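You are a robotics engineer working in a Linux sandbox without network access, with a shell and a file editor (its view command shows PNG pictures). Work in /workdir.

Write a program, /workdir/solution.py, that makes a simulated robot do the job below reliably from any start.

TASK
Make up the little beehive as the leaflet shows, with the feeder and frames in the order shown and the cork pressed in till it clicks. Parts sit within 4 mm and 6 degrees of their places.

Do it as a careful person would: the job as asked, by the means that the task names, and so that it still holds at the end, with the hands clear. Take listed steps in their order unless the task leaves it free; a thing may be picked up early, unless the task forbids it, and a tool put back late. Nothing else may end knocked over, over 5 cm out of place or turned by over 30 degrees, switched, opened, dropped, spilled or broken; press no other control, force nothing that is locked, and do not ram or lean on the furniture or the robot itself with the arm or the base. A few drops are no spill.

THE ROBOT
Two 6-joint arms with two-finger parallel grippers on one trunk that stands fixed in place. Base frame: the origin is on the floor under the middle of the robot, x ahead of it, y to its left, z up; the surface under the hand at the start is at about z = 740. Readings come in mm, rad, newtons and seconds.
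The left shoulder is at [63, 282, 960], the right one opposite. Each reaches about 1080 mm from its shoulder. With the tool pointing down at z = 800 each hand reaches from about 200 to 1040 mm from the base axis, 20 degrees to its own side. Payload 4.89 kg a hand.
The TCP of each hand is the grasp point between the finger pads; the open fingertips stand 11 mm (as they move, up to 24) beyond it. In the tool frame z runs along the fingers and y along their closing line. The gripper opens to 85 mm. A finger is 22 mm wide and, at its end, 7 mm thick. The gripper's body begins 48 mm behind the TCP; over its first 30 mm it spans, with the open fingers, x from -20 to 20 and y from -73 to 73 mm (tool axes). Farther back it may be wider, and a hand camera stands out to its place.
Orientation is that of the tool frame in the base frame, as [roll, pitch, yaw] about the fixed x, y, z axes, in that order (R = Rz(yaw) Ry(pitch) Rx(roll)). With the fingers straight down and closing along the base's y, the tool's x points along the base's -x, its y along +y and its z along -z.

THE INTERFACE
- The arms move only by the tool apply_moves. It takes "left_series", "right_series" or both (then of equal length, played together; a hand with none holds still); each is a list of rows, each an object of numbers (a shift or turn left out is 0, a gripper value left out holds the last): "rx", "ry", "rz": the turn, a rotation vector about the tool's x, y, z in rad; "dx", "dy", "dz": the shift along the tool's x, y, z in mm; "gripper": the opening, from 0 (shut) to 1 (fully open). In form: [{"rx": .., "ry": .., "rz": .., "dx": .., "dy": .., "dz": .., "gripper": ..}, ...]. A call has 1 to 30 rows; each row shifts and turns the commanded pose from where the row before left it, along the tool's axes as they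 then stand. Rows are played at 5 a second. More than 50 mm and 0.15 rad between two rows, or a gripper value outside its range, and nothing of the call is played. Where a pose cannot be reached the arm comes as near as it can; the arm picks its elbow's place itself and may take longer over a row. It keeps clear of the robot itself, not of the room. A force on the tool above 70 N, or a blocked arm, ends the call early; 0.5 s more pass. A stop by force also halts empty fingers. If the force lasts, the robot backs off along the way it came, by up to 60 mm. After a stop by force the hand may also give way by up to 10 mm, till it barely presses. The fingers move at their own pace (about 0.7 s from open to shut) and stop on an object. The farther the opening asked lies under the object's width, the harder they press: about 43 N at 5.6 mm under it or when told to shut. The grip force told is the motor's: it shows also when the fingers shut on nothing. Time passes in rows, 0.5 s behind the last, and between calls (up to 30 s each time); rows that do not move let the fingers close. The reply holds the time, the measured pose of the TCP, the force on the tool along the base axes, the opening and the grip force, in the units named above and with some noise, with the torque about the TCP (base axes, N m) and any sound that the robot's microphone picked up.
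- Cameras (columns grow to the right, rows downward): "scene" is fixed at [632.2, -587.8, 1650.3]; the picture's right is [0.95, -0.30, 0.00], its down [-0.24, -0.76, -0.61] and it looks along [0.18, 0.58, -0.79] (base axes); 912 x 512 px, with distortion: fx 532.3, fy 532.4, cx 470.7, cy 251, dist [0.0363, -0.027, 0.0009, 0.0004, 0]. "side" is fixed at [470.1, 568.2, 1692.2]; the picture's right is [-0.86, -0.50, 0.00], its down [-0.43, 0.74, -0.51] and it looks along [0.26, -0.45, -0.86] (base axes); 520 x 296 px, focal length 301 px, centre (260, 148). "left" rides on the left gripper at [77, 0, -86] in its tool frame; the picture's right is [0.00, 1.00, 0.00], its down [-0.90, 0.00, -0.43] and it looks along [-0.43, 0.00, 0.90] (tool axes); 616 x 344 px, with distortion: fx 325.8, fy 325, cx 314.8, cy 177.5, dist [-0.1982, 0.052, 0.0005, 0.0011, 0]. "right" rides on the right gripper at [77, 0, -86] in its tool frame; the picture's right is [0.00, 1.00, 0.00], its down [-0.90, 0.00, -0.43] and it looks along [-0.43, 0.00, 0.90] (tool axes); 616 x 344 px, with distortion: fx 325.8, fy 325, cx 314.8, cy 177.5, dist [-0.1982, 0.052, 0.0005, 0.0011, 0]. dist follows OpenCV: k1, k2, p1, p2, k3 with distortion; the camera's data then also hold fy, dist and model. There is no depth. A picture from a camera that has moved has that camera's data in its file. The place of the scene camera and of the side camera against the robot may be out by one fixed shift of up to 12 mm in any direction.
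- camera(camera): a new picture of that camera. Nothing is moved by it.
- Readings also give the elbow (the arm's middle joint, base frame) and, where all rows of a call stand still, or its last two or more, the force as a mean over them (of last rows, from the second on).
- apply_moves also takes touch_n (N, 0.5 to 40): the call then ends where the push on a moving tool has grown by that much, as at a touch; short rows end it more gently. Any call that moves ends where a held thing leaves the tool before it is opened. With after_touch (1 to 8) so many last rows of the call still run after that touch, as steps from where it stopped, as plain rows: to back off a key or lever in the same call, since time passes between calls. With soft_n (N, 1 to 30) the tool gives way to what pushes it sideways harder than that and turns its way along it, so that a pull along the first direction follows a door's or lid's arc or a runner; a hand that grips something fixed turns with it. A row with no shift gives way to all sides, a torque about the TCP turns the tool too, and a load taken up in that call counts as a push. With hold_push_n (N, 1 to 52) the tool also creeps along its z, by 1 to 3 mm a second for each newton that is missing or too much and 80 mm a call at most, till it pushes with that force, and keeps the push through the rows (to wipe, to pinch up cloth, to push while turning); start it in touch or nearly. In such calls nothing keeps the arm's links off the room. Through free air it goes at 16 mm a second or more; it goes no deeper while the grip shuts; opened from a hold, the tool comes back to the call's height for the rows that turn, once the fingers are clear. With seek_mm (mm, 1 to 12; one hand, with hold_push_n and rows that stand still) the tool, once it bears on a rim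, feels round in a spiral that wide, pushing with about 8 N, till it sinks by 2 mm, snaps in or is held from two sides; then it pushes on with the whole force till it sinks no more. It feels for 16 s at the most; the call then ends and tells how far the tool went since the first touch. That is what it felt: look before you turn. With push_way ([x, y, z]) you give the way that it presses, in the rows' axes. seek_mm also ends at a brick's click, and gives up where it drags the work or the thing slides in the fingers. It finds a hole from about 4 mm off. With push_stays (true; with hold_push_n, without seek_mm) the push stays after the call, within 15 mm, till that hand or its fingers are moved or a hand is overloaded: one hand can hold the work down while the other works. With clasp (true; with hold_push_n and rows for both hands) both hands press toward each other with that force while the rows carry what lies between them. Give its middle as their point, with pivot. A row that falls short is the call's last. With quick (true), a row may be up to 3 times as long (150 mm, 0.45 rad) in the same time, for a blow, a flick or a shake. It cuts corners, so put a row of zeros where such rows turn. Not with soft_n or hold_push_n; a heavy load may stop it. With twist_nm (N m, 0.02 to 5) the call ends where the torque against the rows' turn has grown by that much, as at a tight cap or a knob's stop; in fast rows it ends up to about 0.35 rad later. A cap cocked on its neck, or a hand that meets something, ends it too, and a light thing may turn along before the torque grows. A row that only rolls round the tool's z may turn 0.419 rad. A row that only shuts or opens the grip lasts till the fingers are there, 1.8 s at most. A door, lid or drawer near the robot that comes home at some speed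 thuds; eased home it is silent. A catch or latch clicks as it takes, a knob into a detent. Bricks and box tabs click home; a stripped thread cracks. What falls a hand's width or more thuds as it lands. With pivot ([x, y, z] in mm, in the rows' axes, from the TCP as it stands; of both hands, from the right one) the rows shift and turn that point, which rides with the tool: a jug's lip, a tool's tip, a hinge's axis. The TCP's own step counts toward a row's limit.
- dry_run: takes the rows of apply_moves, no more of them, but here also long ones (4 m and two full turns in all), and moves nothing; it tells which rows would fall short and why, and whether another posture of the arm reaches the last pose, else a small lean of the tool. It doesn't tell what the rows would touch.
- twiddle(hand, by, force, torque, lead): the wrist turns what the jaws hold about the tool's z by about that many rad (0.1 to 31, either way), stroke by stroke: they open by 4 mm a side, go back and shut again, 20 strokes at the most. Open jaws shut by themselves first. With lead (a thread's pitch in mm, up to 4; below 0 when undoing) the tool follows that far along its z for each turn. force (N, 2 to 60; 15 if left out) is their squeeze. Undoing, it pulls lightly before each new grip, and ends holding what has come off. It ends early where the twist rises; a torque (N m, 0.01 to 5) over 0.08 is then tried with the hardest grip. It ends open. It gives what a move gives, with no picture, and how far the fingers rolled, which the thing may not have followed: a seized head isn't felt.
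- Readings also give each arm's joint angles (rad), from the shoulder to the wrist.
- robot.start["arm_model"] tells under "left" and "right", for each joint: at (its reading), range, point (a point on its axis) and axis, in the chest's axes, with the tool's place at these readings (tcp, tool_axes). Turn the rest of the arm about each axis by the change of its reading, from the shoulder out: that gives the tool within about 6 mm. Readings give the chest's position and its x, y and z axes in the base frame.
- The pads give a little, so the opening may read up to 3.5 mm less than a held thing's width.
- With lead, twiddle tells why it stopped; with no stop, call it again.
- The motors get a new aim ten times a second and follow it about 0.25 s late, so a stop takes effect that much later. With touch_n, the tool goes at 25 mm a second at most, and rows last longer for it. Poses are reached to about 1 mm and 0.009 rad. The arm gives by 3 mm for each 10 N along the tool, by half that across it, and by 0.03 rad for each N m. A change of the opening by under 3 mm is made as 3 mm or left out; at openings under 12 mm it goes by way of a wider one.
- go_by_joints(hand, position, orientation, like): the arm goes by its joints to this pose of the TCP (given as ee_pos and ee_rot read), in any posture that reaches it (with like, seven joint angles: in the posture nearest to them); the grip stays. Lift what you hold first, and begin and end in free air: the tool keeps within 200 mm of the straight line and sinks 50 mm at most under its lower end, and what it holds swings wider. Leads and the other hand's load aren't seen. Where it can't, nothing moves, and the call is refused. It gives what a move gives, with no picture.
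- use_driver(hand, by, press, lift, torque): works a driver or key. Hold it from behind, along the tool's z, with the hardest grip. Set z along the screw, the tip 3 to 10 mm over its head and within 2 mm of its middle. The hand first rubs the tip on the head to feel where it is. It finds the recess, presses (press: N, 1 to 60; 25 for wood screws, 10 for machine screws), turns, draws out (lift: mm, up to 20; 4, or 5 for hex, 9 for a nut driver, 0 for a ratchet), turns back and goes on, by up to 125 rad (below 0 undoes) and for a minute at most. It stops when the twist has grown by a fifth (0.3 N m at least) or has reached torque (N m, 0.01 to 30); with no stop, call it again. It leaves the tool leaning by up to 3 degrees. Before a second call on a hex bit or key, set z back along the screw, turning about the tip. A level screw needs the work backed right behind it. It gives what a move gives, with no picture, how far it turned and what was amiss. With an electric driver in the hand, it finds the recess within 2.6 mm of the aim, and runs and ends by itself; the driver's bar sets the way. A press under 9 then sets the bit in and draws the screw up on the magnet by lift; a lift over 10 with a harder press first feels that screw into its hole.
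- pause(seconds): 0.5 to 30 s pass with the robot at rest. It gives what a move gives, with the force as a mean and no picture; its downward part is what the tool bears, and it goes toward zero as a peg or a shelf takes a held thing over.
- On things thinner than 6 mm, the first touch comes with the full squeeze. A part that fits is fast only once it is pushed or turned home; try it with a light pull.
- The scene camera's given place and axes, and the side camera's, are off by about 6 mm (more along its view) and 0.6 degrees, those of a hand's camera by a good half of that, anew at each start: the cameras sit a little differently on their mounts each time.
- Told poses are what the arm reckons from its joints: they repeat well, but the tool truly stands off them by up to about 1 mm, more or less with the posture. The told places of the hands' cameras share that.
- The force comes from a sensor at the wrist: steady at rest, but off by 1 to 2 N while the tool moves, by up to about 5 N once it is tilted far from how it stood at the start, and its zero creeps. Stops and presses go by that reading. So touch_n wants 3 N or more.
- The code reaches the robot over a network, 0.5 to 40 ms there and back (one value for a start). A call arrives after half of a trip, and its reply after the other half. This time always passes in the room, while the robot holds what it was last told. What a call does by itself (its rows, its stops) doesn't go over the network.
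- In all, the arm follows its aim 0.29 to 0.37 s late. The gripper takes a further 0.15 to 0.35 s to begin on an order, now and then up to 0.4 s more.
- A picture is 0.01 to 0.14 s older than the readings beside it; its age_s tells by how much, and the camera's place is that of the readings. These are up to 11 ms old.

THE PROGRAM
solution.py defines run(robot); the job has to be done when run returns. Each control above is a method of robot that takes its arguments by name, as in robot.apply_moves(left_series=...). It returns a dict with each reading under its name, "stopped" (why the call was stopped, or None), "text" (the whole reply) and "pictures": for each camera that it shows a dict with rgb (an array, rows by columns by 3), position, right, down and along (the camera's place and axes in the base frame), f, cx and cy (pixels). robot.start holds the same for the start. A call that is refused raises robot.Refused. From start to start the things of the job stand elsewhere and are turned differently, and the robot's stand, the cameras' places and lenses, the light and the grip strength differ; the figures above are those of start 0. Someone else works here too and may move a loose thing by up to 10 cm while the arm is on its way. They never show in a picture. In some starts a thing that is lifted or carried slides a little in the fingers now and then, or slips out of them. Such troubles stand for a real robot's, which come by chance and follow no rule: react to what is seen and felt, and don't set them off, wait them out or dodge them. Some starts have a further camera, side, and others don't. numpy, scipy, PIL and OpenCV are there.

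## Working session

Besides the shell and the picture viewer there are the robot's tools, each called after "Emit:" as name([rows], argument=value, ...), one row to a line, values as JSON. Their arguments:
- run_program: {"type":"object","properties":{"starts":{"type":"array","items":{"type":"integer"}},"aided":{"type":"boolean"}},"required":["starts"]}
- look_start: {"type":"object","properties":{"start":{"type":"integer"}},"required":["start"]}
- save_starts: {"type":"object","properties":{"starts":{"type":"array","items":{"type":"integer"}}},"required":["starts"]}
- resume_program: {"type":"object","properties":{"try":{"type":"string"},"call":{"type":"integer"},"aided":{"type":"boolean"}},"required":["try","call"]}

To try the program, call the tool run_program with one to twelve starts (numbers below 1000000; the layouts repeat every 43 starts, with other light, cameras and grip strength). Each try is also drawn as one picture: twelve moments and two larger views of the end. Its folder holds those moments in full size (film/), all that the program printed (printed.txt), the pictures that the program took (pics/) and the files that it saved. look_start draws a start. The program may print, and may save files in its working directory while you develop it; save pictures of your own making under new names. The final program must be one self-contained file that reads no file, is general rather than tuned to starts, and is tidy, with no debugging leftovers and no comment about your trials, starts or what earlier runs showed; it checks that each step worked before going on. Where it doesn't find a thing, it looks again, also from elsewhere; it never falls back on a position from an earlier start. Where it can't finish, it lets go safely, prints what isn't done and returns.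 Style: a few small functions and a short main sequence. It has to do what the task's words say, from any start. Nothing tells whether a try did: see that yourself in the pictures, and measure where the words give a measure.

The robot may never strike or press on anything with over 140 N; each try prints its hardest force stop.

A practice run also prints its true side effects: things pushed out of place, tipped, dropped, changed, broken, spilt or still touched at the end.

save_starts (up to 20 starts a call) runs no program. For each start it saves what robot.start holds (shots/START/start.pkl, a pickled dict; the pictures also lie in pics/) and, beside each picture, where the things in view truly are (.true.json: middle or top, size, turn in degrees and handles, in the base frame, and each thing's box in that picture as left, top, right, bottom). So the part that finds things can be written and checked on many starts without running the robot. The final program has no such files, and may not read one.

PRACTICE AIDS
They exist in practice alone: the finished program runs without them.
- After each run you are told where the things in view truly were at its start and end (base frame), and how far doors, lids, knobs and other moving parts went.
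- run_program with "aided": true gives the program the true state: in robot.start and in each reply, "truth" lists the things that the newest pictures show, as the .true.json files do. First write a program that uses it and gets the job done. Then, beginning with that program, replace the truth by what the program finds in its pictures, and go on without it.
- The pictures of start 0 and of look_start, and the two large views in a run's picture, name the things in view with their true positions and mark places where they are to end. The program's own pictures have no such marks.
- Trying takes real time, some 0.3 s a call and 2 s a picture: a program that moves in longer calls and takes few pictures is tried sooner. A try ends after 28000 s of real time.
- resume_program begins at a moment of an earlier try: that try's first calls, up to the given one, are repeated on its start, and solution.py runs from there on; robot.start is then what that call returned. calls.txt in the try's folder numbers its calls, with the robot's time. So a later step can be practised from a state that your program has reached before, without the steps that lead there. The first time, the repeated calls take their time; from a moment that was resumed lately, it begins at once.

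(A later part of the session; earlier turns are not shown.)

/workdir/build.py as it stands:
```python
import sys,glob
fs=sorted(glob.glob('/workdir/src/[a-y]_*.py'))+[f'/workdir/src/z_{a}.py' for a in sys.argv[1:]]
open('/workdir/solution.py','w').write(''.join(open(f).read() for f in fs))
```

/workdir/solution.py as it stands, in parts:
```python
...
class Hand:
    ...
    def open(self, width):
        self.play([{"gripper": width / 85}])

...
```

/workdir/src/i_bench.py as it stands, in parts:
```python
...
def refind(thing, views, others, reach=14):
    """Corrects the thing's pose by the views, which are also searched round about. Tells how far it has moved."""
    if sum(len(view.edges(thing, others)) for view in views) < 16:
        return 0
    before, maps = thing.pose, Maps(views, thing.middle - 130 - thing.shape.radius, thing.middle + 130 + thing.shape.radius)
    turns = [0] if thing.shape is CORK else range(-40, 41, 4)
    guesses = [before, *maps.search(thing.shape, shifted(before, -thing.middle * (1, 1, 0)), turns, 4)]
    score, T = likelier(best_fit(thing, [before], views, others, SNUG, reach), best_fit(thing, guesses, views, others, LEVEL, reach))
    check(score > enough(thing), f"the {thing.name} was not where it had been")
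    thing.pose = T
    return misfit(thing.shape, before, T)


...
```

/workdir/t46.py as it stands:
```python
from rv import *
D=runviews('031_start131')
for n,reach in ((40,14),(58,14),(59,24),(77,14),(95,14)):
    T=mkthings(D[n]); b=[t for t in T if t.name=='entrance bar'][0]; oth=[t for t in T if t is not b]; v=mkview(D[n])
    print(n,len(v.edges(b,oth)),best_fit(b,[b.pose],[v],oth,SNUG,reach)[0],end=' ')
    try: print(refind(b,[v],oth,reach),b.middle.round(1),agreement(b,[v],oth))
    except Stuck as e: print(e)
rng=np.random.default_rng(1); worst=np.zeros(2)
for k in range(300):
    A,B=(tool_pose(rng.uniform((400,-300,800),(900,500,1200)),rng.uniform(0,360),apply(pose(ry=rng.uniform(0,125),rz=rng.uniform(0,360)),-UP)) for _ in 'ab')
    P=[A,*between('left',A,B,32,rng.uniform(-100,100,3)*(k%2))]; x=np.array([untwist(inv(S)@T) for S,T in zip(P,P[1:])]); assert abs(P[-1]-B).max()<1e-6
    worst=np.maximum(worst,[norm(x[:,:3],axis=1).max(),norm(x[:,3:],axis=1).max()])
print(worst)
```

```bash
cd /workdir && cat src/e_see.py src/f_fit.py
```

```text
# ---------------------------------------------------------------- pictures

# Each colour as log red and log blue over green, how far these stray, and its range of log green.
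COLOURS = {"pine": (0.18, -0.32, 0.05, 4.95, 6), "steel": (0.08, -0.12, 0.12, 4, 6), "red": (0.78, -0.26, 0.15, 4, 6),
           "green": (-0.33, -0.22, 0.12, 4, 6), "white": (0.05, -0.07, 0.06, 4.9, 6), "grey": (0.05, -0.07, 0.06, 4.6, 6),
           "brown": (0.32, -0.3, 0.07, 4.3, 4.9), "yellow": (0.15, -0.6, 0.08, 4.9, 6), "cork": (0.27, -0.38, 0.04, 4.85, 6),
           "brood": (0.25, -0.3, 0.1, 3.7, 4.4), "honey": (0.23, -0.62, 0.12, 4.6, 6)}


def tint(shades):
    return shades - shades[..., 1:2]


def likeness(shades, colour, doubt, shadow=0):
    """From 0 to 1: how much these log colours look like the named one, which may lie in so deep a shadow."""
    red, blue, stray, dark, bright = COLOURS[colour]
    off = np.sum((tint(shades) - np.float32([red, 0, blue])) ** 2, -1) / (stray ** 2 + doubt ** 2)
    return np.exp(-0.5 * (off + ((shades[..., 1] - shades[..., 1].clip(dark - shadow, bright)) / 0.2) ** 2))


def clearness(contrast):
    return np.clip((contrast - 0.05) / 0.15, 0, 1) * (0.6 + np.minimum(contrast, 0.4))


def sample(image, pixels):
    pixels = pixels.astype(np.float32)
    return cv2.remap(image, pixels[..., 0], pixels[..., 1], cv2.INTER_LINEAR, borderValue=0)


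class Thing:
    """A part or an obstacle, and where it is believed to be. While it is held, hold is the tool's pose in its frame."""

    def __init__(self, name, shape, T=None):
        self.name, self.shape, self.pose = name, shape, T
        self.leeway, self.hold, self.failed, self.trued, self.shaded = LEVEL, None, [], False, False

    @property
    def middle(self):
        return apply(self.pose, self.shape.middle)

    @property
    def pivot(self):
        """The frame in which the thing's leeway is given: at its middle, or between the pads with z downward."""
        if self.hold is None:
            return pose(self.middle)
        pads = self.pose @ self.hold @ PADS
        return pads @ pose(ry=heading(-pads[2, 2::-2]))

    def nudge(self, x):
        self.pose = self.pivot @ twist(x) @ inv(self.pivot) @ self.pose

    def hides(self, eye, points):
        rays, to = unit(points - eye), self.middle - eye
        near = (to @ to - np.maximum(rays @ to, 0) ** 2) < self.shape.radius ** 2
        if near.any():
            back = inv(self.pose)
            near[near] = self.shape.hides(apply(back, eye), apply(back, points[near]))
        return near


class Lens:
    """What has been learnt about a hand camera: its error on the mount, its colour cast and how bright it sees the table."""

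    def __init__(self, spread):
        self.mount, self.leeway = np.eye(4), spread
        self.cast, self.doubt, self.table = np.zeros(3, np.float32), 0.07, 0

    @property
    def learnt(self):
        return self.doubt < 0.07

    def nudge(self, x):
        self.mount = self.mount @ twist(x)


class View:
    """One picture of a hand camera, with the fingers masked out."""

    def __init__(self, picture, lens, tool, opening):
        self.lens, self.told = lens, np.eye(4)
        axes = np.array([picture["right"], picture["down"], picture["along"]]).T
        self.told[:3, :3], self.told[:3, 3] = Rotation.from_matrix(axes).as_matrix(), picture["position"]
        self.focal = np.array([picture["f"], picture.get("fy", picture["f"])])
        self.centre = np.array([picture["cx"], picture["cy"]]) - 0.5
        self.distortion = picture.get("dist", np.zeros(5))
        self.image = np.log(cv2.GaussianBlur(picture["rgb"].astype(np.float32), (0, 0), 0.6) + 25)
        self.free = np.ones(self.image.shape[:2], np.float32)
        self.mask(apply(tool, solid) for solid in gripper(round(opening)).solids["black"][:6])

    @property
    def pose(self):
        return self.told @ self.lens.mount

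    def project(self, points):
        q = apply(inv(self.pose), points)
        x, y = (q[..., i] / np.maximum(q[..., 2], 1) for i in (0, 1))
        k1, k2, p1, p2, k3 = self.distortion
        r = np.minimum(x * x + y * y, 3)
        bulge = 1 + r * (k1 + r * (k2 + r * k3))
        return self.centre + self.focal * np.stack([x * bulge + 2 * p1 * x * y + p2 * (r + 2 * x * x),
                                                    y * bulge + 2 * p2 * x * y + p1 * (r + 2 * y * y)], -1)

    def mask(self, solids):
        covered = np.zeros(self.free.shape, np.uint8)
        for solid in solids:
            cv2.fillConvexPoly(covered, cv2.convexHull(self.project(solid).astype(np.int32)), 1)
        self.free *= 1 - cv2.dilate(covered, np.ones((9, 9)))

    def loosened(self):
        """The same picture with a lens of its own, which can take up the arm's small error of pose."""
        view = copy(self)
        view.told, view.lens = self.pose, Lens(SWAY)
        return view

    def shows(self, points, others):
        """The indices of the points that lie in the picture and behind none of the other things."""
        seen = np.flatnonzero(sample(self.free, self.project(points)[None])[0] > 0.99) if len(points) else []
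        for other in others:
            if len(seen):
                seen = seen[~other.hides(self.pose[:3, 3], points[seen])]
        return seen

    def without(self, things):
        """The same picture with the edges of these things masked out."""
        bare, lines = copy(self), np.zeros_like(self.free)
        for thing in things:
            points = self.edges(thing, [other for other in things if other is not thing])[:, 0]
            columns, rows = self.project(apply(thing.pose, points)).round().astype(int).T
            lines[rows, columns] = 1
        bare.free = self.free * (1 - cv2.dilate(lines, np.ones((5, 5))))
        return bare

    def edges(self, thing, others):
        edges = thing.shape.seen_edges(apply(inv(thing.pose), self.pose[:3, 3]))
        return edges[self.shows(apply(thing.pose, edges[:, 0]), others)]

    def shades(self, points):
        return sample(self.image, self.project(points)[None])[0] - self.lens.cast if len(points) else np.zeros((0, 3))

    def skin(self, thing, others):
        """The log colours that the picture has on the thing, and the colours due there."""
        points, colours = thing.shape.seen_skin(apply(inv(thing.pose), self.pose[:3, 3]), thing.pose[2, :3])
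        points = apply(thing.pose, points)
        seen = self.shows(points, others)
        return self.shades(points[seen]), colours[seen]

    def ground(self, thing, others):
        """The log green that the picture has on the table round the thing."""
        rim = disc(thing.shape.radius + 6, [TABLE]) + thing.middle * (1, 1, 0)
        return self.shades(rim[self.shows(rim, [thing, *others])])[:, 1]

    def shadow(self, thing, others):
        """How much darker than in the open the table is round the thing."""
        ground = self.ground(thing, others)
        return np.clip(self.lens.table - np.median(ground), 0, 0.6) if len(ground) else 0


class Edges:
    """A thing's edge points in one view, with the picture's contrast along their normals."""

    def __init__(self, view, thing, others, reach):
        edges = view.edges(thing, others)
        self.view, self.thing, self.reach, self.count = view, thing, reach, len(edges)
        if not self.count:
            return
        points = apply(thing.pose, edges[:, 0])
        pixels = view.project(points)
        along = unit(view.project(apply(thing.pose, edges[:, 0] + edges[:, 1])) - pixels)
        normal = along[:, ::-1] * (1, -1)
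        self.steps = np.arange(-reach - 1, reach + 1.1, 0.5)
        line = pixels[:, None] + normal[:, None] * self.steps[:, None]
        light = np.exp(sum(sample(view.image, line + k * along[:, None]) for k in (-1.5, 0, 1.5)) / 3)
        free, brightest = sample(view.free, line) > 0.99, cv2.dilate(light, np.ones((1, 11)))[:, 2:-2]
        self.contrast = 1.2 * norm((light[:, 4:] - light[:, :-4]) / brightest, axis=2) * (free[:, 4:] & free[:, :-4])
        self.steps = self.steps[2:-2]
        pull = np.stack([np.sum(normal * (view.project(points + 0.1 * e) - pixels), 1) for e in np.eye(3)], 1) / 0.1
        self.by_thing = self.rates(thing.pivot, points, pull)
        self.by_mount = -self.rates(view.pose, points, pull)

    @staticmethod
    def rates(frame, points, pull):
        """How many pixels each edge point moves for a twist in the frame."""
        pull = pull @ frame[:3, :3]
        return np.c_[pull, np.cross(apply(inv(frame), points), pull)]

    def peaks(self):
        """How far off each point the likeliest edge lies, and how clear that edge is."""
        a, b, c = self.contrast[:, :-2], self.contrast[:, 1:-1], self.contrast[:, 2:]
        offsets = self.steps[1:-1] + 0.25 * np.clip((a - c) / (a - 2 * b + c - 1e-6), -1, 1)
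        clear = clearness(b) * (b >= a) * (b > c) * (a * c > 0)
        best = np.arange(self.count), (clear * np.exp(-(offsets / self.reach) ** 2)).argmax(1)
        return offsets[best], clear[best]


# ---------------------------------------------------------------- fitting models to pictures

def leeway(shift, height, tilt, turn):
    """How far a pose may be off, as the spread of a twist."""
    return np.r_[shift, shift, height, np.radians([tilt, tilt, turn])]


LEVEL = leeway(12, 0.02, 0.01, 6)
SNUG = leeway(2, 0.02, 0.01, 1)
LOOSE = leeway(10, 6, 5, 6)
FIXED = leeway(0.02, 0.02, 0.01, 0.01)
MOUNT = leeway(3, 4, 0.5, 0.5)
SWAY = leeway(1, 1, 0.1, 0.1)
FIRM = np.r_[0.15, 0.6, 0.05, np.radians([0.05, 0.05, 0.6])]
SLID = np.r_[0.3, 0.6, 4, np.radians([1.5, 4, 1.5])]
ASKEW = np.r_[3, 1.5, 4, np.radians([3, 6, 3])]


def edges_of(things, views, scene, reach):
    found = (Edges(view, thing, [other for other in scene if other is not thing], reach)
             for thing in things for view in views)
    return [edges for edges in found if edges.count]


def adjust(things, views, scene, reaches, lenses=()):
    """Moves the things, and the given cameras on their mounts, till the models' edges lie on the pictures'."""
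    unknowns = [*things, *lenses]
    spread = np.concatenate([u.leeway for u in unknowns])
    moved = np.concatenate([np.zeros(6) for _ in things] + [untwist(lens.mount) for lens in lenses])
    for reach in reaches:
        rates, offsets, clear = [np.zeros((0, len(spread)))], [[]], [[]]
        for edges in edges_of(things, views, scene, reach):
            rates.append(np.hstack([edges.by_thing * (u is edges.thing) + edges.by_mount * (u is edges.view.lens)
                                    for u in unknowns]))
            for column, values in zip((offsets, clear), edges.peaks()):
                column.append(values)
        rates, offsets, clear = map(np.concatenate, (rates, offsets, clear))
        step = np.zeros(len(spread))
        for _ in range(5):
            weighted = rates.T * clear / (1 + (3 * (offsets - rates @ step) / reach) ** 2)
            step = np.linalg.solve(weighted @ rates + np.diag(4 / spread ** 2), weighted @ offsets - 4 * moved / spread ** 2)
        moved += step
        for unknown, x in zip(unknowns, step.reshape(-1, 6)):
            unknown.nudge(x)


def align(thing, anchor, views, scene):
    """Corrects the thing's pose by how it lies to the anchor within each picture."""
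    views, thing.leeway, anchor.leeway = [view.loosened() for view in views], SNUG, FIXED
    adjust([thing, anchor], views, scene, (4, 3, 2), [view.lens for view in views])
    thing.leeway = anchor.leeway = LEVEL


def lock_on(thing, views, scene, reach=14):
    """Moves the thing, within its leeway, to where most of its edges meet edges of the pictures."""
    found = edges_of([thing], views, scene, reach)
    if not found:
        return
    every = sum(edges.count for edges in found) // 700 + 1
    rates = np.vstack([edges.by_thing for edges in found])[::every]
    clear = clearness(np.vstack([edges.contrast for edges in found])[::every])
    clear = np.pad(np.maximum(clear - clear.mean(1, keepdims=True), 0), ((0, 0), (1, 1)))
    best, chance = np.zeros((1, 6)), np.random.default_rng(0)
    for share in (1, 0.5, 0.3, 0.15, 0.08):
        trials = np.vstack([best, best[chance.integers(len(best), size=1200)]
                            + share * thing.leeway * chance.normal(size=(1200, 6))])
        cells = (2 * (rates @ trials.T + reach) + 1.5).clip(0, clear.shape[1] - 1).astype(int)
        scores = np.take_along_axis(clear, cells, 1).mean(0) - 0.002 * np.sum((trials / thing.leeway) ** 2, 1)
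        best = trials[np.argsort(-scores)[:int(8 + 40 * share)]]
    thing.nudge(best[0])


def agreement(thing, views, scene):
    """From 0 to 1: how well the pictures bear out the thing's edges and colours; and how many edge points they bear out.

    The colours of a held or a shaded thing tell nothing.
    """
    hits, likes, others = [np.zeros(8)], [np.full(4, 0.3)], [other for other in scene if other is not thing]
    for edges in edges_of([thing], views, scene, 3):
        view, (offsets, clear) = edges.view, edges.peaks()
        hits.append(clear * np.exp(-(offsets / 1.3) ** 2))
        (shades, colours), shadow = view.skin(thing, others), view.shadow(thing, others)
        likes += [likeness(shades[colours == c], c, view.lens.doubt, shadow) for c in set(colours)]
    like = 1 if thing.hold is not None else 0.7 if thing.shaded else np.concatenate(likes).mean()
    return np.sqrt(np.concatenate(hits).mean() * like), np.concatenate(hits).sum()


class Maps:
    """The pictures laid onto level planes: how edges run there and which colours show."""
    CELL = 4.0

    def __init__(self, views, low, high):
        self.views, self.layers = views, {}
        self.grid = np.mgrid[low[0]:high[0]:self.CELL, low[1]:high[1]:self.CELL].transpose(1, 2, 0)

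    def layer(self, height, colour):
        if (height, colour) not in self.layers:
            total, weight = 0, 0.3
            for view in self.views:
                pixels = view.project(np.dstack([self.grid, np.full(self.grid.shape[:2], height)]))
                shades = cv2.GaussianBlur(sample(view.image, pixels), (3, 3), 0.6) - view.lens.cast
                seen = cv2.erode(np.floor(sample(view.free, pixels)), np.ones((5, 5)))
                dx, dy = np.gradient(shades, axis=(0, 1))
                run = np.stack([dx * dx - dy * dy, 2 * dx * dy]).sum(3) / (np.sum(dx * dx + dy * dy, 2) + 0.02)
                total = total + seen * np.stack([*run, likeness(shades, colour, view.lens.doubt)])
                weight = weight + seen
            self.layers[height, colour] = [cv2.GaussianBlur(m, (3, 3), 0.7) for m in total / weight]
        return self.layers[height, colour]

    def search(self, shape, stance, turns, count):
        """The likeliest poses of a shape that stands so, but anywhere and turned by any of these."""
        eye = apply(inv(stance), 1e4 * UP)
        edges, (skin, colours) = shape.seen_edges(eye), shape.seen_skin(eye, stance[2, :3])
        lit = list(colours[skin @ stance[2, :3] > (skin @ stance[2, :3]).max() - 100])
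        colour = max(set(lit), key=lit.count)
        points, runs = apply(stance, edges[:, 0]), edges[:, 1] @ stance[:3, :3].T
        levels = np.where(abs(runs[:, 2]) < 0.1, points[:, 2].round(), np.nan)
        heights = sorted(set(levels[levels > 0]), key=lambda h: -np.sum(levels == h))[:3]
        pick = np.flatnonzero(np.isin(levels, heights))
        pick = pick[::len(pick) // 70 + 1]
        skin = apply(stance, skin[colours == colour][::len(skin) // 30 + 1])
        pad, size = int(2 * shape.radius / self.CELL), self.grid.shape[:2]
        layers = {h: np.pad(self.layer(h, colour), ((0, 0), (pad, pad), (pad, pad))) for h in heights}

        def shifted_layer(point):
            i, j = (point[:2] / self.CELL).round().astype(int) + pad
            return layers[min(heights, key=lambda h: abs(h - point[2]))][:, i:i + size[0], j:j + size[1]]

        peaks = []
        for turn in turns:
            R = pose(rz=turn)
            across = 2 * np.radians(turn + 90) + 2 * np.arctan2(runs[pick, 1], runs[pick, 0])
            lined = sum(cv2.addWeighted(m[0], np.cos(a), m[1], np.sin(a), 0)
                        for m, a in zip(map(shifted_layer, apply(R, points[pick])), across)) / len(pick)
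            score = lined * sum(shifted_layer(p)[2] for p in apply(R, skin)) / len(skin)
            cells = np.argwhere((score == cv2.dilate(score, np.ones((7, 7)))) & (score > 0.3 * score.max()))
            peaks += [(score[i, j], *self.grid[i, j], turn) for i, j in cells]
        best = []
        for peak in sorted(peaks, reverse=True):
            if len(best) < count and all(np.abs(np.subtract(peak, b)[1:]).max() > 14 for b in best):
                best.append(peak)
        return [pose((x, y, 0), rz=turn) @ stance for _, x, y, turn in best]


@lru_cache(maxsize=None)
def stances(shape):
    """The poses in which a shape rests on the table's origin: upright, on each of its four sides, and upside down."""
    planes = ConvexHull(shape.corners - shape.middle).equations
    sides = [planes[np.argmax(planes[:, axis] * sign / -planes[:, 3]), :3] for axis in (0, 1) for sign in (1, -1)]
    turned = [T @ pose(-shape.middle) for T in (np.eye(4), *(swing(side, -UP) for side in sides), pose(rx=180))]
    return [shifted(T, (TABLE - lowest(shape, T)) * UP) for T in turned]


def lowest(shape, T):
    return apply(T, shape.corners)[:, 2].min()


def gap(shape, T, things):
    """About how far a shape at this pose keeps from the things."""
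    least = 30.0
    for thing in things:
        if norm(apply(T, shape.middle) - thing.middle) < shape.radius + thing.shape.radius + least:
            relative = inv(thing.pose) @ T
            least = thing.shape.nearest(apply(relative, shape.points), least)
            least = shape.nearest(apply(inv(relative), thing.shape.points), least)
    return least


def best_fit(thing, guesses, views, others, spread, reach=14):
    """Fits the thing from each guess, with this leeway. Gives the best agreement and its pose."""
    best, most, trial = (0, None), 0, copy(thing)
    trial.leeway = spread
    for trial.pose in guesses:
        lock_on(trial, views, others, reach)
        adjust([trial], views, others, (min(reach // 3, 8), 3))
        score, support = agreement(trial, views, others)
        if score * support ** 0.2 > most and min(gap(trial.shape, trial.pose, others), lowest(trial.shape, trial.pose) - TABLE) > -4:
            best, most = (score, trial.pose), score * support ** 0.2
    return best


def likelier(plain, other, margin=0.06):
    """Of two fits the plain one, unless the other is clearly better."""
    return other if other[0] > plain[0] + margin else plain


def resting_fit(thing, guesses, views, others, reach=14):
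    """The best fit at a guess's height and tilt, unless a part clearly lies otherwise."""
    level = best_fit(thing, guesses, views, others, LEVEL, reach)
    if thing.shape not in GRASPS or level[0] > 0.8 or not all(view.lens.learnt for view in views):
        return level
    return likelier(level, best_fit(thing, guesses + [level[1]] * (level[1] is not None), views, others, LOOSE, reach))


def turned(shape, T, turn):
    """The pose after a turn about the shape's middle, in the base axes."""
    middle = pose(apply(T, shape.middle))
    return middle @ turn @ inv(middle) @ T


def lookalikes(shape, T):
    """The pose, and the others at its place in which the shape has much the same outline."""
    if shape is CORK:
        tilts = [pose(), pose(rx=180), *(pose(ry=tilt, rz=turn) for tilt in (68, 90) for turn in range(0, 360, 30))]
        return [T, *(shifted(R @ pose(-shape.middle), apply(T, shape.middle)) for R in tilts)]
    return [T @ pose(shape.middle, rx=turn) @ pose(-shape.middle) for turn in range(0, 360, 90 if shape is BAR else 180)]


def levelled(shape, T):
    """The pose set true into the nearest stance, and onto the table if it is about that low."""
    up = max((stance[2, :3] for stance in stances(shape)), key=lambda up: up @ T[2, :3])
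    T = turned(shape, T, swing(T[:3, :3] @ up, UP))
    height = lowest(shape, T) - TABLE
    return shifted(T, -height * UP) if height < 5 else T


def stance_fit(part, views, others):
    """Fits a part anew, also as all that it could be mistaken for: in a true stance, unless it clearly lies crooked."""
    guesses = lookalikes(part.shape, part.pose)
    crooked = best_fit(part, guesses, views, others, LOOSE)
    guesses += lookalikes(part.shape, crooked[1]) if crooked[0] else []
    return likelier(best_fit(part, [levelled(part.shape, T) for T in guesses], views, others, LEVEL), crooked)
```

```bash
cd /workdir && cat src/f_space.py src/g_plan.py; cat t11.py
```

```text
# ---------------------------------------------------------------- finding a part that has fallen

class Space:
    """The pictures laid into space: how unexplained edges run through each cell, and which of a shape's colours show there."""
    PAIRS = np.array([(0, 0), (1, 1), (2, 2), (0, 1), (0, 2), (1, 2)]).T

    def __init__(self, shape, views, things, low, high):
        self.shape, self.low, self.colours, self.cell = shape, low, list(shape.solids), min(6, shape.radius / 5)
        grid = np.stack(np.meshgrid(*map(partial(np.arange, step=self.cell), low, high), indexing="ij"), -1)
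        self.size, self.cells, coarse = np.array(grid.shape[:3]), grid.reshape(-1, 3), grid[1::3, 1::3, 1::3]
        total, weight = np.zeros((len(self.cells), 6 + len(self.colours)), np.float32), np.full((len(self.cells), 1), 1.5)
        for view in views:
            seen = np.zeros(coarse.shape[:3], bool)
            for sheet, points in zip(seen, coarse):
                sheet.flat[view.shows(points.reshape(-1, 3), things)] = True
            seen = np.flatnonzero(seen[np.ix_(*(np.minimum(np.arange(n) // 3, n // 3 - 1) for n in self.size))])
            total[seen] += self.traits(view.without(things), self.cells[seen])
            weight[seen] += 1
        self.runs, self.likes = np.float32(total[:, :6] / weight), np.exp((total[:, 6:] - 1.8) / weight)
        taken = np.pad(np.zeros(self.size - 2, bool), 1, constant_values=True).ravel()
        for thing in things:
            near = np.flatnonzero(norm(self.cells - thing.middle, axis=1) < thing.shape.radius)
            for some in np.array_split(near, len(near) // 20000 + 1):
                taken[some] |= thing.shape.distance(apply(inv(thing.pose), self.cells[some])) < 1
        self.runs[taken], self.likes[taken] = 0, -4

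    def traits(self, view, cells):
        """What one view says of the cells: a quadratic form that is high along an edge, and each colour's log likeness."""
        dy, dx = np.gradient(cv2.GaussianBlur(view.image, (0, 0), 0.8), axis=(0, 1))
        xx, yy, xy = (cv2.GaussianBlur(np.sum(a * b, 2), (0, 0), 1.5) for a, b in ((dx, dx), (dy, dy), (dx, dy)))
        scale = cv2.erode(view.free, np.ones((3, 3))) / (xx + yy + 0.005)
        likes = [likeness(view.image - view.lens.cast, colour, view.lens.doubt + 0.03) for colour in self.colours]
        maps = np.dstack([(yy - xx) * scale, -2 * xy * scale, *(np.log(cv2.blur(like, (5, 5)) + 0.03) for like in likes)])
        columns, rows = view.project(cells).round().astype(int).clip(0, np.array(maps.shape[1::-1]) - 1).T
        values, q, (i, j) = maps[rows, columns], apply(inv(view.pose), cells), self.PAIRS
        u, v = (unit(view.pose[:3, k] - view.pose[:3, 2] * q[:, [k]] / q[:, [2]]) for k in (0, 1))
        return np.c_[values[:, [0]] * (u[:, i] * u[:, j] - v[:, i] * v[:, j])
                     + values[:, [1]] * (u[:, i] * v[:, j] + v[:, i] * u[:, j]), values[:, 2:]]

    def scores(self, turns, middles):
        """How well the shape's edges and colours are borne out at each of many poses."""
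        def cells(points):
            places = (points - self.shape.middle) @ turns.transpose(0, 2, 1) + middles[:, None]
            index = ((places - self.low) / self.cell + 0.5).astype(int).clip(0, self.size - 1)
            return index @ (self.size[1] * self.size[2], self.size[2], 1)

        shape, (i, j) = self.shape, self.PAIRS
        edges, every = shape.edges[::len(shape.edges) // 70 + 1], len(shape.skin) // 30 + 1
        runs = np.float32(edges[:, 1] @ turns.transpose(0, 2, 1))
        lined = np.einsum("npk,npk,k->n", self.runs[cells(edges[:, 0])], runs[..., i] * runs[..., j], np.float32(1 + (i != j)))
        under = shape.skin[::every, 0] - 3 * shape.skin[::every, 1]
        return lined.clip(0) * self.likes[cells(under), [self.colours.index(c) for c in shape.colours[::every]]].mean(1)

    def guesses(self, chance):
        """Many poses that each lay some edge of the shape along an edge in space."""
        def frames(runs):
            across = unit(np.cross(runs, chance.normal(size=runs.shape)))
            return np.stack([runs, across, np.cross(runs, across)], -1)

        like = self.likes.max(1).clip(0)
        top = np.argsort(-norm(self.runs, axis=1) * like)[:40000]
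        strengths, runs = np.linalg.eigh(self.runs[top][:, [[0, 3, 4], [3, 1, 5], [4, 5, 2]]])
        odds = (strengths[:, 2] * like[top]) ** 2 + 1e-12
        for _ in range(20):
            k, edges = chance.choice(len(top), 10000, p=odds / odds.sum()), chance.choice(self.shape.edges, 10000)
            turns = frames(runs[k, :, 2] * chance.choice((-1, 1), (len(k), 1))) @ frames(edges[:, 1]).transpose(0, 2, 1)
            middles = self.cells[top[k]] - np.einsum("nij,nj->ni", turns, edges[:, 0] - self.shape.middle)
            yield turns, middles, self.scores(turns, middles)

    def search(self, count):
        """The likeliest poses of the shape, however it is turned."""
        chance = np.random.default_rng(0)
        turns, middles, scores = map(np.concatenate, zip(*self.guesses(chance)))
        for keep, spread in ((3000, 10), (2000, 8), (1200, 6), (800, 4), (500, 3)):
            best = np.argsort(-scores)
            kinds = np.c_[middles / 30, 3 * abs(turns[:, 2]), turns[:, 2, 2]].round()[best]
            best = best[np.sort(np.unique(kinds, axis=0, return_index=True)[1])[:keep]]
            turns, middles, scores = turns[best], middles[best], scores[best]
            for _ in range(20):
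                steps = spread * chance.normal(size=(2, len(best), 3)) * chance.random((2, len(best), 1))
                trial = Rotation.from_rotvec(1.3 * steps[0] / self.shape.radius).as_matrix() @ turns, middles + steps[1]
                tried = self.scores(*trial)
                up = tried > scores
                turns[up], middles[up], scores[up] = trial[0][up], trial[1][up], tried[up]
        found = []
        for k in np.argsort(-scores):
            T = pose(middles[k])
            T[:3, :3] = turns[k]
            if len(found) < count and all(norm(U[:3, 3] - T[:3, 3]) > 40 or U[:3, 2] @ T[:3, 2] < 0.85 for U in found):
                found.append(T)
        return [T @ pose(-self.shape.middle) for T in found]


# ---------------------------------------------------------------- grasps

class Grasp:
    """A pinch on a part. hold is the tool's pose in the part's frame; a rough one only serves to move it aside."""

    def __init__(self, hold, width, play, cost, rough):
        self.hold, self.width, self.cost, self.rough = hold, width, cost, rough
        self.openings = width + 2 * play, width + play + 2, width + 4

    def at(self, hold):
        """The same pinch after the part has shifted in the fingers."""
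        moved = copy(self)
        moved.hold, moved.openings = hold, list(self.openings)
        return moved


def pinches(point, axes, width, play, shifts, leans, rolls=(0,), cost=0, rough=False):
    """Pinches whose fingertips reach down to the point. axes is the tool's turn; shifts along its x have costs."""
    for flip, (shift, dearer), lean, roll in product((0, 180), shifts.items(), leans, rolls):
        back = 11 * abs(np.sin(np.radians(lean))) + (width / 2 + 8) * abs(np.sin(np.radians(roll)))
        hold = (shifted(axes, point) @ pose(rz=flip) @ pose((shift + lean / 14, 0, -back), rx=roll) @ pose(ry=lean)
                @ pose((0, 0, -fingertip(width))))
        yield Grasp(hold, width + round(abs(roll) / 6), play, cost + dearer + (lean / 20) ** 2 + abs(roll) / 3,
                    rough or roll != 0)


def both_ways(*angles):
    return [0, *angles, *(-a for a in angles)]


def rim_pinches(middle, axes, half, width, depth, cost):
    """Rough pinches on the four edges of a plate, whose half sizes are given along the x and z of axes."""
    for turn in range(0, 360, 90):
        (along, out), side = half[::-1] if turn % 180 else half, axes @ pose(ry=turn)
        shifts = {0: 0, along - 20: 1, 20 - along: 1}
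        yield from pinches(middle + (depth - out) * side[:3, 2], side, width, 7, shifts, both_ways(15, 30, 45),
                           cost=cost, rough=True)


def round_pinches(height, width, leans, **more):
    return [g for turn in range(0, 180, 15)
            for g in pinches((0, 0, height), pose(rz=turn) @ DOWN, width, 9, {0: 0}, leans, **more)]


def cork_pinches():
    """Across the head from above or from any side, and from end to end."""
    found = round_pinches(14.5, 32, both_ways(12, 24))
    for lean, depth in product(range(-165, 181, 15), (9, 4)):
        sides = [(pose(rz=turn) @ DOWN, 32, abs(lean) / 15) for turn in range(0, 180, 15)] + [(pose(rx=90), 26, 6)]
        for axes, width, cost in sides:
            axes = axes @ pose(ry=lean)
            found += pinches(CORK.middle + depth * axes[:3, 2], axes, width, 9, {0: 0}, [0], cost=min(cost, 6) + 4 / depth, rough=True)
    return found


def bar_pinches():
    """From above; and from the other three sides, by which the bar can be turned over its end."""
    found = [*pinches((0, 0, 2.5), DOWN, 14, 8, {40: 0, 62: 1, 0: 3, -40: 3, -62: 4, 84: 4, -84: 5},
                      both_ways(8, 16, 24, 36, 48), both_ways(12, 20, 26))]
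    for turn, width in ((90, 16), (180, 14), (270, 16)):
        side = pose(rx=turn) @ DOWN
        found += pinches(BAR.middle + 5 * side[:3, 2], side, width, 8, {40: 0, -40: 0, 70: 1, -70: 1},
                         both_ways(16, 32, 48), both_ways(14, 24), cost=2, rough=True)
    return found


def frame_pinches():
    """By the top bar or another edge; where the frame lies flat, by a lug or through the feeder's window."""
    across, bar = pose(rz=90) @ DOWN, np.array([0, 0, -5])
    found = [*pinches((0, 0, -11), across, 20, 7, {14: 0, 0: 1, -14: 2, 34: 3, -34: 4}, both_ways(10, 20, 30, 40)),
             *rim_pinches((0, 0, -48), across, (60, 48), 20, 18, 5)]
    for roll in both_ways(16, 24, 32, 40, 48)[1:]:
        slant = across @ pose(rx=roll)
        found += pinches(bar + 9 * slant[:3, 2], slant, 22, 7, {0: 0, 30: 1, -30: 1}, both_ways(15, 30),
                         cost=4 + abs(roll) / 6, rough=True)
    for side in (1, -1):
        flat = pose(ry=-90 * side) @ pose(rz=90)
        found += pinches(bar + (-7.5 * side, 0, 0), flat, 10, 9, {73: 0, -73: 0}, both_ways(12, 24, 36),
                         both_ways(10, 20), rough=True)
        found += pinches(bar + (4 * side, 0, 0), flat, 10, 4, {0: 2, 30: 3, -30: 3}, [0], rough=True)
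        found += pinches((5 * side, 0, -60.2), flat, 68, 4, {0: 2, 30: 3, -30: 3}, both_ways(10, 20), rough=True)
    return found


def wall_pinches(x, y, z, width):
    """Rough pinches on the rims of four walls, which stand so far from the middle and span these heights."""
    return [g for turn, out, along in ((0, y, x), (90, x, y), (180, y, x), (270, x, y))
            for g in rim_pinches(apply(pose(rz=turn), (0, out, np.mean(z))), pose(rz=turn), (along - 20, np.ptp(z) / 2), width, 28, 4)]


GRASPS = {
    BAR: bar_pinches(),
    BODY: [*(g for y in (75, -75) for g in pinches((0, y, 83), DOWN, 14, 10, {0: 0}, both_ways(10, 20, 30))),
           *wall_pinches(110, 75, (0, 115), 14)],
    CROWN: [*round_pinches(8, 44, both_ways(12, 24)), *round_pinches(8, 44, (36, -36, 48, -48), rough=True),
            *rim_pinches((0, 0, 10), pose(rx=90), (117, 82), 20, 24, 4)],
    CORK: cork_pinches(),
    ROOF: [*pinches((0, 0, 67), DOWN, 18, 9, {0: 0}, both_ways(10, 20, 30)),
           *pinches((0, 0, 67), DOWN, 18, 9, {0: 0, 30: 3, -30: 3}, both_ways(15, 30, 45), cost=2, rough=True),
           *wall_pinches(125, 90.5, (0, 34), 6)],
    **dict.fromkeys(FRAMES, frame_pinches())}


@lru_cache(maxsize=None)
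def openings(shape, grasp):
    """Those openings of a grasp at which the fingers stand clear of the part itself."""
    itself = [Thing("", shape, np.eye(4))]
    return [w for w in grasp.openings if gap(gripper(w), grasp.hold, itself) > 0.8]


@lru_cache(maxsize=None)
def grasps_for(shape, stance):
    """The grasps with which a shape can be set on the table in the stance of this number, the handiest first."""
    T = stances(shape)[stance]
    return [g for g in sorted(GRASPS[shape], key=lambda g: g.cost) if apply(T @ g.hold, (0, 0, -267))[2] > TABLE + 56
            and lowest(gripper(g.width + 4), T @ g.hold) > TABLE + 0.5 and openings(shape, g)]


# ---------------------------------------------------------------- room and routes

BACK = pose((0, 0, -34))


def room(hand, T, opening, things):
    """How far the gripper and the arm keep from the table and the things; negative also out of reach."""
    shape = gripper(round(opening))
    if lowest(shape, T) < TABLE or not (posture := Posture(hand, T)).fine:
        return -1
    links = [thing.shape.nearest(apply(inv(thing.pose), posture.links), 90) for thing in things]
    least = min(min([posture.links[:, 2].min() - TABLE, *links]) - 55, lowest(shape, T) - TABLE)
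    return min(least, gap(shape, T, things)) if least > 0 else least


def headway(shape, T, things):
    """The straight move, upward if that can be, which brings a shape clear from this pose; None if it is pinned."""
    def clear(way):
        for far in range(8, 170, 8):
            space = gap(shape, shifted(T, far * way), things)
            if space < least:
                return None
            if far > 160 or far > 20 and space > 14 and all(
                    gap(shape, shifted(T, far * way + rise * UP), things) > 4 for rise in range(20, 170, 20)):
                return far * way

    own = [axis * np.sign(axis[2]) for axis in T[:3, :3].T if 0.3 < abs(axis[2]) < 0.99]
    slanted = [apply(pose(ry=slant, rz=turn), UP) for slant in (25, 50, 80) for turn in range(0, 360, 45)]
    least = min(-2.5, max(-5, gap(shape, T, things) - 0.5))
    return next((lift for way in (UP, *own, *slanted) if (lift := clear(way)) is not None), None)


class Site:
    """A pose where a part is to be taken or left, among the other things."""

    def __init__(self, shape, T, others):
        self.shape, self.pose, self.others, self.costs = shape, T, others, {}

    @cached_property
    def lift(self):
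        return headway(self.shape, self.pose, self.others)

    def opening(self, hand, grasp):
        """The opening with which the hand best comes here or leaves, and the room that it then has."""
        T = self.pose @ grasp.hold
        widths = openings(self.shape, grasp) if isinstance(grasp.openings, tuple) else grasp.openings
        options = [(w, min(room(hand, U, w, self.others) for U in (T, T @ BACK))) for w in widths]
        return max(options, key=lambda option: min(option[1], 2) + 0.01 * option[0], default=(0, -1))

    def cost(self, hand, grasp):
        """How awkward the grasp is here; infinite if there is no reach or no room for it."""
        if (hand, grasp) not in self.costs:
            T, cost = self.pose @ grasp.hold, np.inf
            if room(hand, T, grasp.width, self.others) > 0 and self.lift is not None:
                top, space = shifted(T, self.lift), self.opening(hand, grasp)[1]
< truncated lines 269-281 >
...s if thing.shape is not LEAFLET])
    return cv2.convexHull(np.float32([*(corners + (0, 120)), *(corners - (0, 120))]))[:, 0]


def spare_sites(shape, stance, area, things):
    """Free places within the area of the table, the roomy ones near the robot first."""
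    low = area.min(0) - 200
    free = np.zeros((np.ptp(area, axis=0)[::-1].astype(int) + 400) // 4, np.uint8)
    for corners, value in [(area, 1), *((outline(thing.shape, thing.pose), 0) for thing in things)]:
        cv2.fillConvexPoly(free, ((corners - low) / 4).round().astype(np.int32), value)
    space = 4 * cv2.distanceTransform(free, cv2.DIST_L2, 3).T
    spots = np.mgrid[50:len(space) - 50:6, 50:len(space.T) - 50:6].reshape(2, -1).T
    places = []
    for turn in range(0, 360, 15):
        cells = spots[:, None] + (apply(pose(rz=turn) @ stance, shape.points[::4])[:, :2] / 4).round().astype(int)
        for (x, y), least in zip(low + 4 * spots, space[cells[..., 0], cells[..., 1]].min(1)):
            if least > 14:
                places.append((x + abs(y) / 2 - 4 * min(least, 50), pose((x, y, 0), rz=turn) @ stance))
    return [Site(shape, T, things) for _, T in sorted(places, key=lambda place: place[0])]


def climb(hand, T, height, inward):
    """Poses from T up by the height, drawn toward the shoulder by so much and as far as the reach demands."""
    poses, way, drawn = [T], unit((arm_base(hand) - T[:3, 3]) * (1, 1, 0)), 0
    for rise in np.linspace(0, height, 5)[1:] if height > 1 else ():
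        while drawn < 250 and Posture(hand, shifted(T, rise * UP + drawn * way)).spare < 10:
            drawn += 8
        poses.append(shifted(T, rise * UP + drawn * way))
    return poses[::1 if drawn else 4] + [shifted(poses[-1], inward * way)] * (inward > 0)


def skyline(things):
    """A function that tells how high the table and the things on it reach, near each of some points."""
    def cells(points):
        return tuple((points[:, :2] / 4 + (0, 300)).clip(0, 599).astype(int).T)

    tops, points = np.full((600, 600), TABLE), np.vstack([apply(thing.pose, thing.shape.points) for thing in things])
    np.maximum.at(tops, cells(points), points[:, 2])
    tops = cv2.dilate(tops, cv2.getStructuringElement(cv2.MORPH_ELLIPSE, (13, 13)))
    return lambda points: tops[cells(points)]


def route(hand, A, B, opening, things, load=None, above=0):
    """The stops on a clear way from A to above B, and those from there down to B.

    An empty hand passes over all parts. A load goes only as high as it must, so that it cannot fall far.
    """
    hanging = np.vstack([gripper(round(opening)).points, *([apply(inv(load.hold), load.shape.points)] if load else [])])
    ceiling = TABLE if load else max(apply(t.pose, t.shape.corners)[:, 2].max() for t in things if t.shape is not LEAFLET)
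    tops = skyline([thing for thing in things if thing.shape is not LEAFLET])

    def need(T):
        points = apply(T, hanging)
        return T[2, 3] + 25 + np.max(np.maximum(tops(points), ceiling) - points[:, 2])

    def space(T):
        return min(room(hand, T, opening, things), gap(load.shape, T @ inv(load.hold), things) if load else 30)

    tightest = min(space(A), space(B)) - 0.8
    for least, (extra, inward) in product((4, 0.5), sorted(product((0, 40, 100, 180), (0, 50, 120, 220)), key=sum)):
        ends = [climb(hand, T, 0, inward)[-1] for T in (A, B)]
        line = [ends[0], *through(hand, ends, 20, load)]
        needs, rows = np.array([need(T) for T in line]) + extra, np.arange(len(line))
        first = np.maximum.accumulate(needs.clip(A[2, 3]))
        last = np.maximum.accumulate(needs.clip(B[2, 3] + above)[::-1])[::-1]
        k = np.argmin(first * rows + last * rows[::-1]) if load else None
        heights = (first[k], last[k]) if load else (max(needs), max(*needs, B[2, 3] + above))
        stair = [shifted(line[k], (h - line[k][2, 3]) * UP) for h in heights] if load else []
        up, down = (climb(hand, T, h - T[2, 3], inward) for T, h in zip((A, B), heights))
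        if all(Posture(hand, T).spare > 0 and space(T) > min(least, tightest)
               for T in through(hand, up + stair + down[::-1], 24, load)):
            return up[1:] + stair + down[-1:], down[-2::-1]
    return None


# ---------------------------------------------------------------- choosing the next move

class Job(NamedTuple):
    """One pick and place, or one drag. targets() gives the sites that would do; a final job ends in the hive."""
    part: Thing
    hand: str
    grasp: Grasp
    source: Site
    targets: Callable
    final: bool
    cost: float

    def has_way(self):
        """Whether the hand can get to the part, and with it to one of the first targets."""
        load, start = copy(self.part), self.source.pose @ self.grasp.hold
        load.pose, load.hold, others = self.source.pose, self.grasp.hold, self.source.others
        return route(self.hand, rest_pose(self.hand), start @ BACK, self.grasp.openings[0], [*others, load]) and any(
            route(self.hand, shifted(start, self.source.lift), shifted(site.pose, site.lift) @ load.hold, self.grasp.width, others, load)
            for site in islice(self.targets(), 4))


def cheapest(jobs):
    return min(filter(None, jobs), key=lambda job: job.cost, default=None)


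def presses(part):
    """Ways to bear on the part's upper side with the shut fingertips, near its middle first."""
    points, normals = part.shape.skin.transpose(1, 0, 2)
    points = apply(part.pose, points[normals @ part.pose[2, :3] > 0.7])
    spots = points[np.argsort(norm((points - part.middle)[:, :2], axis=1))][:72:8]
    for lean, spot, bearing, yaw in product((0, 20, 35, 50), spots, range(0, 360, 45), range(0, 360, 90)):
        T = tool_pose(spot, bearing + yaw, apply(pose(ry=-lean, rz=bearing), -UP)) @ pose((0, 0, -fingertip(0)))
        yield Grasp(inv(part.pose) @ shifted(T, (spot[2] + 4 - lowest(gripper(0), T)) * UP), 0, 0, lean / 20, True)


class Planner:
    """The ways of one part among the other things, toward one of its goals."""

    def __init__(self, part, things, area, goals=()):
        self.part, self.others, self.area = part, [thing for thing in things if thing is not part], area
        self.source, self.goals = self.site(part.pose), [self.site(T) for T in goals]
        self.spares, self.leads_on = lru_cache(None)(self.spares), lru_cache(None)(self.leads_on)

    def site(self, T, *more):
        return Site(self.part.shape, T, [*self.others, *more])

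    def spares(self, stance):
        return spare_sites(self.part.shape, stances(self.part.shape)[stance], self.area, self.others)[:1500]

    def picks(self, source, grasps):
        """The ways to take the part at the source, as (cost, hand, grasp), in the order of the grasps."""
        ways = ((grasp.cost + source.cost(hand, grasp) + 3 * self.part.failed.count((hand, grasp)), hand, grasp)
                for grasp in grasps for hand in SIDE)
        return (way for way in ways if way[0] < np.inf)

    def handiness(self, source, stance=0):
        """The cost of the handiest way to take the part at the source, if it is to be set down in this stance."""
        return min((way[0] for way in islice(self.picks(source, grasps_for(self.part.shape, stance)), 12)), default=np.inf)

    def direct(self, source):
        """The handiest job that takes the part straight to a goal."""
        best, grasps = None, [g for g in grasps_for(self.part.shape, 0) if not g.rough]
        for cost, hand, grasp in self.picks(source, grasps) if upright(source.pose) else ():
            if best and grasp.cost > best.cost - 1:
                break
            order = sorted(self.goals, key=lambda goal: goal.cost(hand, grasp))
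            if (cost := cost + order[0].cost(hand, grasp)) < np.inf:
                best = cheapest([best, Job(self.part, hand, grasp, source, order.copy, True, cost)])
        return best

    def aside(self, source, stance, helps=None):
        """A job that sets the part in this stance on a spare place that helps; by default, one that leads on."""
        helps = lru_cache(None)(helps or partial(self.leads_on, stance=stance))
        ways = islice(self.picks(source, grasps_for(self.part.shape, stance)), 30)
        for cost, hand, grasp in sorted(ways, key=lambda way: way[0])[:8]:
            def targets(hand=hand, grasp=grasp):
                return filter(helps, islice((site for site in self.spares(stance) if site.cost(hand, grasp) < 3), 0, 150, 5))
            job = Job(self.part, hand, grasp, source, targets, False, cost + 4 + 8 * bool(stance))
            if next(targets(), None) and job.has_way():
                return job
        return None

    def leads_on(self, spare, stance):
        """Whether from this spare place there is an easy way to a goal, or to a stance that is nearer to upright."""
        jobs = (self.aside(spare, better) for better in range(1 if stance < 3 else 3)) if stance else [self.direct(spare)]
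        return any(job and job.cost < (22 if stance else 8) for job in jobs)

    def drag(self):
        """A job that slides the part over the table to where it can be taken."""
        shape, start = self.part.shape, self.part.pose
        least, slides = min(2, gap(shape, start, self.others) - 1), []
        for far, turn in product((40, 80, 130, 190), range(0, 360, 30)) if lowest(shape, start) < TABLE + 3 else ():
            sites = [self.site(shifted(start, apply(pose(rz=turn), (d, 0, 0)))) for d in np.linspace(8, far, far // 15)]
            inside = cv2.pointPolygonTest(self.area, apply(sites[-1].pose, shape.middle)[:2].tolist(), True) > 30
            if inside and all(gap(shape, site.pose, self.others) > least for site in sites):
                slides += [sites] * any(self.handiness(sites[-1], stance) < 12 for stance in range(3))
        for cost, hand, grasp in islice(self.picks(self.source, presses(self.part) if slides else ()), 200):
            for sites in slides:
                if all(room(hand, site.pose @ grasp.hold, 0, self.others) > 3 for site in sites):
                    return Job(self.part, hand, grasp, self.source, sites[-1:].copy, False, cost + 24)
        return None

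    def best(self):
        """The part's way to a goal; else to a place and a stance from which that way is shorter."""
        if all(goal.lift is None for goal in self.goals):
            return None
        job = self.direct(self.source)
        for stance in range(1 if upright(self.part.pose) else 5):
            if not job or job.cost > (20 if stance else 9):
                job = cheapest([job, self.aside(self.source, stance)])
        return job if job and job.cost < 28 else cheapest([job, self.drag()])


def next_job(part, goals, things, loose, area):
    """The part's own job, unless that is much easier once another part has been moved out of its way."""
    job = Planner(part, things, area, goals).best()
    near = sorted(loose, key=lambda other: min(norm(other.middle - T[:3, 3]) for T in (part.pose, goals[0])) - other.shape.radius)
    for other in [other for other in near if other is not part][:4] if not job or job.cost > 22 else ():
        planner = Planner(part, [thing for thing in things if thing is not other], area, goals)
        freed = planner.best()
        if freed and (not job or freed.cost < job.cost - 8):
            def away(spare):
                moved, way = Thing("", other.shape, spare.pose), (freed.hand, freed.grasp)
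                return all(planner.site(site.pose, moved).cost(*way) < site.cost(*way) + 1
                           for site in (freed.source, next(iter(freed.targets()))))
            mover = Planner(other, things, area)
            for stance in range(1 if upright(other.pose) else 5):
                if clearing := mover.aside(mover.source, stance, away):
                    return clearing
    return job


def early_job(bulk, things, loose, area):
    """A job that fetches a small part while that is still easy, if the bulk of the grown hive would hem it in."""
    for planner in (Planner(part, things, area) for part in loose if part.shape in (CORK, FEEDER)):
        def later(site):
            return planner.handiness(planner.site(site.pose, bulk))
        if later(planner.source) > planner.handiness(planner.source) + 4:
            if job := planner.aside(planner.source, 0, lambda spare: later(spare) < 3):
                return job
    return None
from t9 import *
def desc(j):
    T=j.source.pose@j.grasp.hold
    return f"{j.part.name.split()[-1]}:{j.hand[0]}{j.cost:.0f}/l{angle(T[:3,2],-UP):.0f}{'D' if not j.grasp.width else 'R' if j.grasp.rough else ''}"
def why(h,A,B,w,th,load,o):
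    import dev; _t=dev.through; out=[]
    def thr(hand,stops,step=32,load=None):
        P=_t(hand,stops,step,load)
        if step==24:
            for k,T in enumerate(P):
                po=Posture(hand,T); r=room(hand,T,w,th); gp=gap(load.shape,T@inv(load.hold),th) if load else 30
                if po.spare<=0 or min(r,gp)<0.5: out.append(f'{k}/{len(P)} sp{po.spare:.0f} ro{po.roll:.0f} {"" if po.fine else "UNFINE "}r{r:.0f} g{gp:.0f}'); break
        return P
    dev.through=thr; route(h,A,B,w,th,load); dev.through=_t
    o.append(f'[rolls {Posture(h,A).roll:.0f} {Posture(h,B).roll:.0f} z{A[:3,2].round(1)}{B[:3,2].round(1)} '+'; '.join(out[:16:7])+']')
def play(part,goals,th,loose,area,o,verbose=False):
    for k in range(6):
        j=part.shape is BODY and early_job(Thing('',BULK,goals[0]@pose((0,0,-39))),th,loose,area) or next_job(part,goals,th,loose,area)
        if not j: o.append('FAIL:'+part.name); return False
        t=next(iter(j.targets())); h,g=j.hand,j.grasp; j.part.hold=g.hold
        r1=route(h,tool_pose((380,540*SIDE[h],1120),0),j.source.pose@g.hold@BACK,j.source.opening(h,g)[0],th)
        r2=not g.width or any(route(h,shifted(j.source.pose@g.hold,j.source.lift),shifted(t.pose@g.hold,t.lift),g.width,j.source.others,j.part) for t in islice(j.targets(),6))
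        j.part.pose=t.pose; j.part.hold=None
        r3=route(h,t.pose@g.hold@BACK,tool_pose((380,540*SIDE[h],1120),0),t.opening(h,g)[0],th)
        if j.cost>4.5 or not j.final or not(r1 and r2 and r3): o.append(desc(j)+('' if j.final else f'>{t.pose[:2,3].round()}t{angle(t.pose[:3,2],UP):.0f}')+''.join(f' NOROUTE{i}' for i,r in enumerate((r1,r2,r3)) if not r))
        if j.final: return True
    o.append('LOOP')
if __name__=='__main__':
  for s in list(map(int,sys.argv[1:])) or range(43):
    t0=time.time(); th=scene(s); fl=[t for t in th if t.name=='hive floor'][0]; o=[]
    for t in th: t.failed=[]
    loose=[t for t in th if t.shape in GRASPS]; area=work_area(th)
    for n,p in ORDER:
        part=[t for t in loose if t.name==n][0]
        goals=[fl.pose@pose(p,rz=a) for a in range(0,360,30 if part.shape is CORK else 180)]
        play(part,goals,th,loose,area,o)
        part.pose=goals[0]; loose.remove(part)
    print(s,f'{time.time()-t0:.0f}s',' '.join(o),flush=True)
```

```bash
cd /workdir && cp -r src src_ctx9 && sed -i 's/for view in views) < 16:/for view in views) < 40:/' src/i_bench.py && python build.py && python t46.py && nproc && (seq 0 42 | timeout 560 xargs -P 4 -n 1 python t11.py > o1.txt 2>&1; sort -n o1.txt)
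```

```text
40 30 0.44315041321430265 0 [552.1 436.5 842. ] (np.float64(0.43031383875410345), np.float64(21.30429755795725))
58 54 0.6511054337117924 2.429224025246182 [551.9 438.7 842. ] (np.float64(0.6511054337117924), np.float64(37.29004435091858))
59 116 0.44063890924100196 2.178606506254248 [551.4 440.8 842. ] (np.float64(0.44063890924100196), np.float64(78.95947699042065))
77 90 0.47961860802183703 0.721329926564445 [552.2 437.  842. ] (np.float64(0.47961860802183703), np.float64(76.02181290080219))
95 30 0.45275897535727555 0 [552.2 436.2 842. ] (np.float64(0.41920839119327713), np.float64(21.324968034790086))
[43.88953577  0.13009039]
2
0 139s bar:l16/l30R>[652.   5.]t0 roof:r5/l10>[ 820. -331.]t0 stopper:r9/l45R>[ 700. -115.]t0
1 36s 
2 37s 
3 43s 
4 26s 
5 43s feeder:r16/l20R>[665. 230.]t90 feeder:l5/l0R>[642. 374.]t0
6 34s 
7 29s 
8 38s 
9 46s feeder:r5/l2R>[ 594. -426.]t0
10 43s stopper:r6/l24>[678.  87.]t0
11 28s stopper:r5/l24
12 40s bar:l12/l14R>[ 654. -189.]t0 feeder:l5/l10
13 64s stopper:r9/l30R>[ 589. -101.]t0
14 43s 
15 40s 
16 29s 
17 30s bar:r15/l26R>[922. -78.]t0 bar:r6/l24
18 43s 
19 38s 
20 35s 
21 36s 
22 38s feeder:l14/l16R>[638. 141.]t0
23 35s feeder:r5/l1R>[ 526. -497.]t0
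24 27s 
25 28s 
26 32s 
27 43s bar:l6/l36 feeder:l16/l42R>[697. 180.]t0
28 30s 
29 33s feeder:l6/l30
30 29s bar:l6/l8
31 65s 
32 63s 
33 54s 
34 33s 
35 48s feeder:l5/l12R>[577. 484.]t0
36 41s feeder:l7/l2R>[569. 135.]t0
37 63s bar:r6/l24 stopper:l5/l12>[641. 156.]t0
38 92s feeder:l15/l14R>[923. -37.]t90 feeder:r15/l0R>[635. 299.]t90 feeder:l5/l0R>[588. 395.]t0
39 44s 
40 56s 
41 36s feeder:l12/l16R>[616.  11.]t0 stopper:r6/l24
42 25s 
```

```bash
cd /workdir && python build.py debug && python -c "import ast;ast.parse(open('solution.py').read())" && tail -5 solution.py | cut -c1-100
```

```text
    finally:
        pickle.dump(_S["views"], open("views.pkl", "wb")); log("END")
        try: print(verdict([(t["name"], *t["centre"], t["yaw"]) for ts in _S["seen"].values() for t 
        except Exception: pass
        print("built", len(_S.get("built", [])), "views", _S["n"], "stucks", len(_S.get("stucks", []
```

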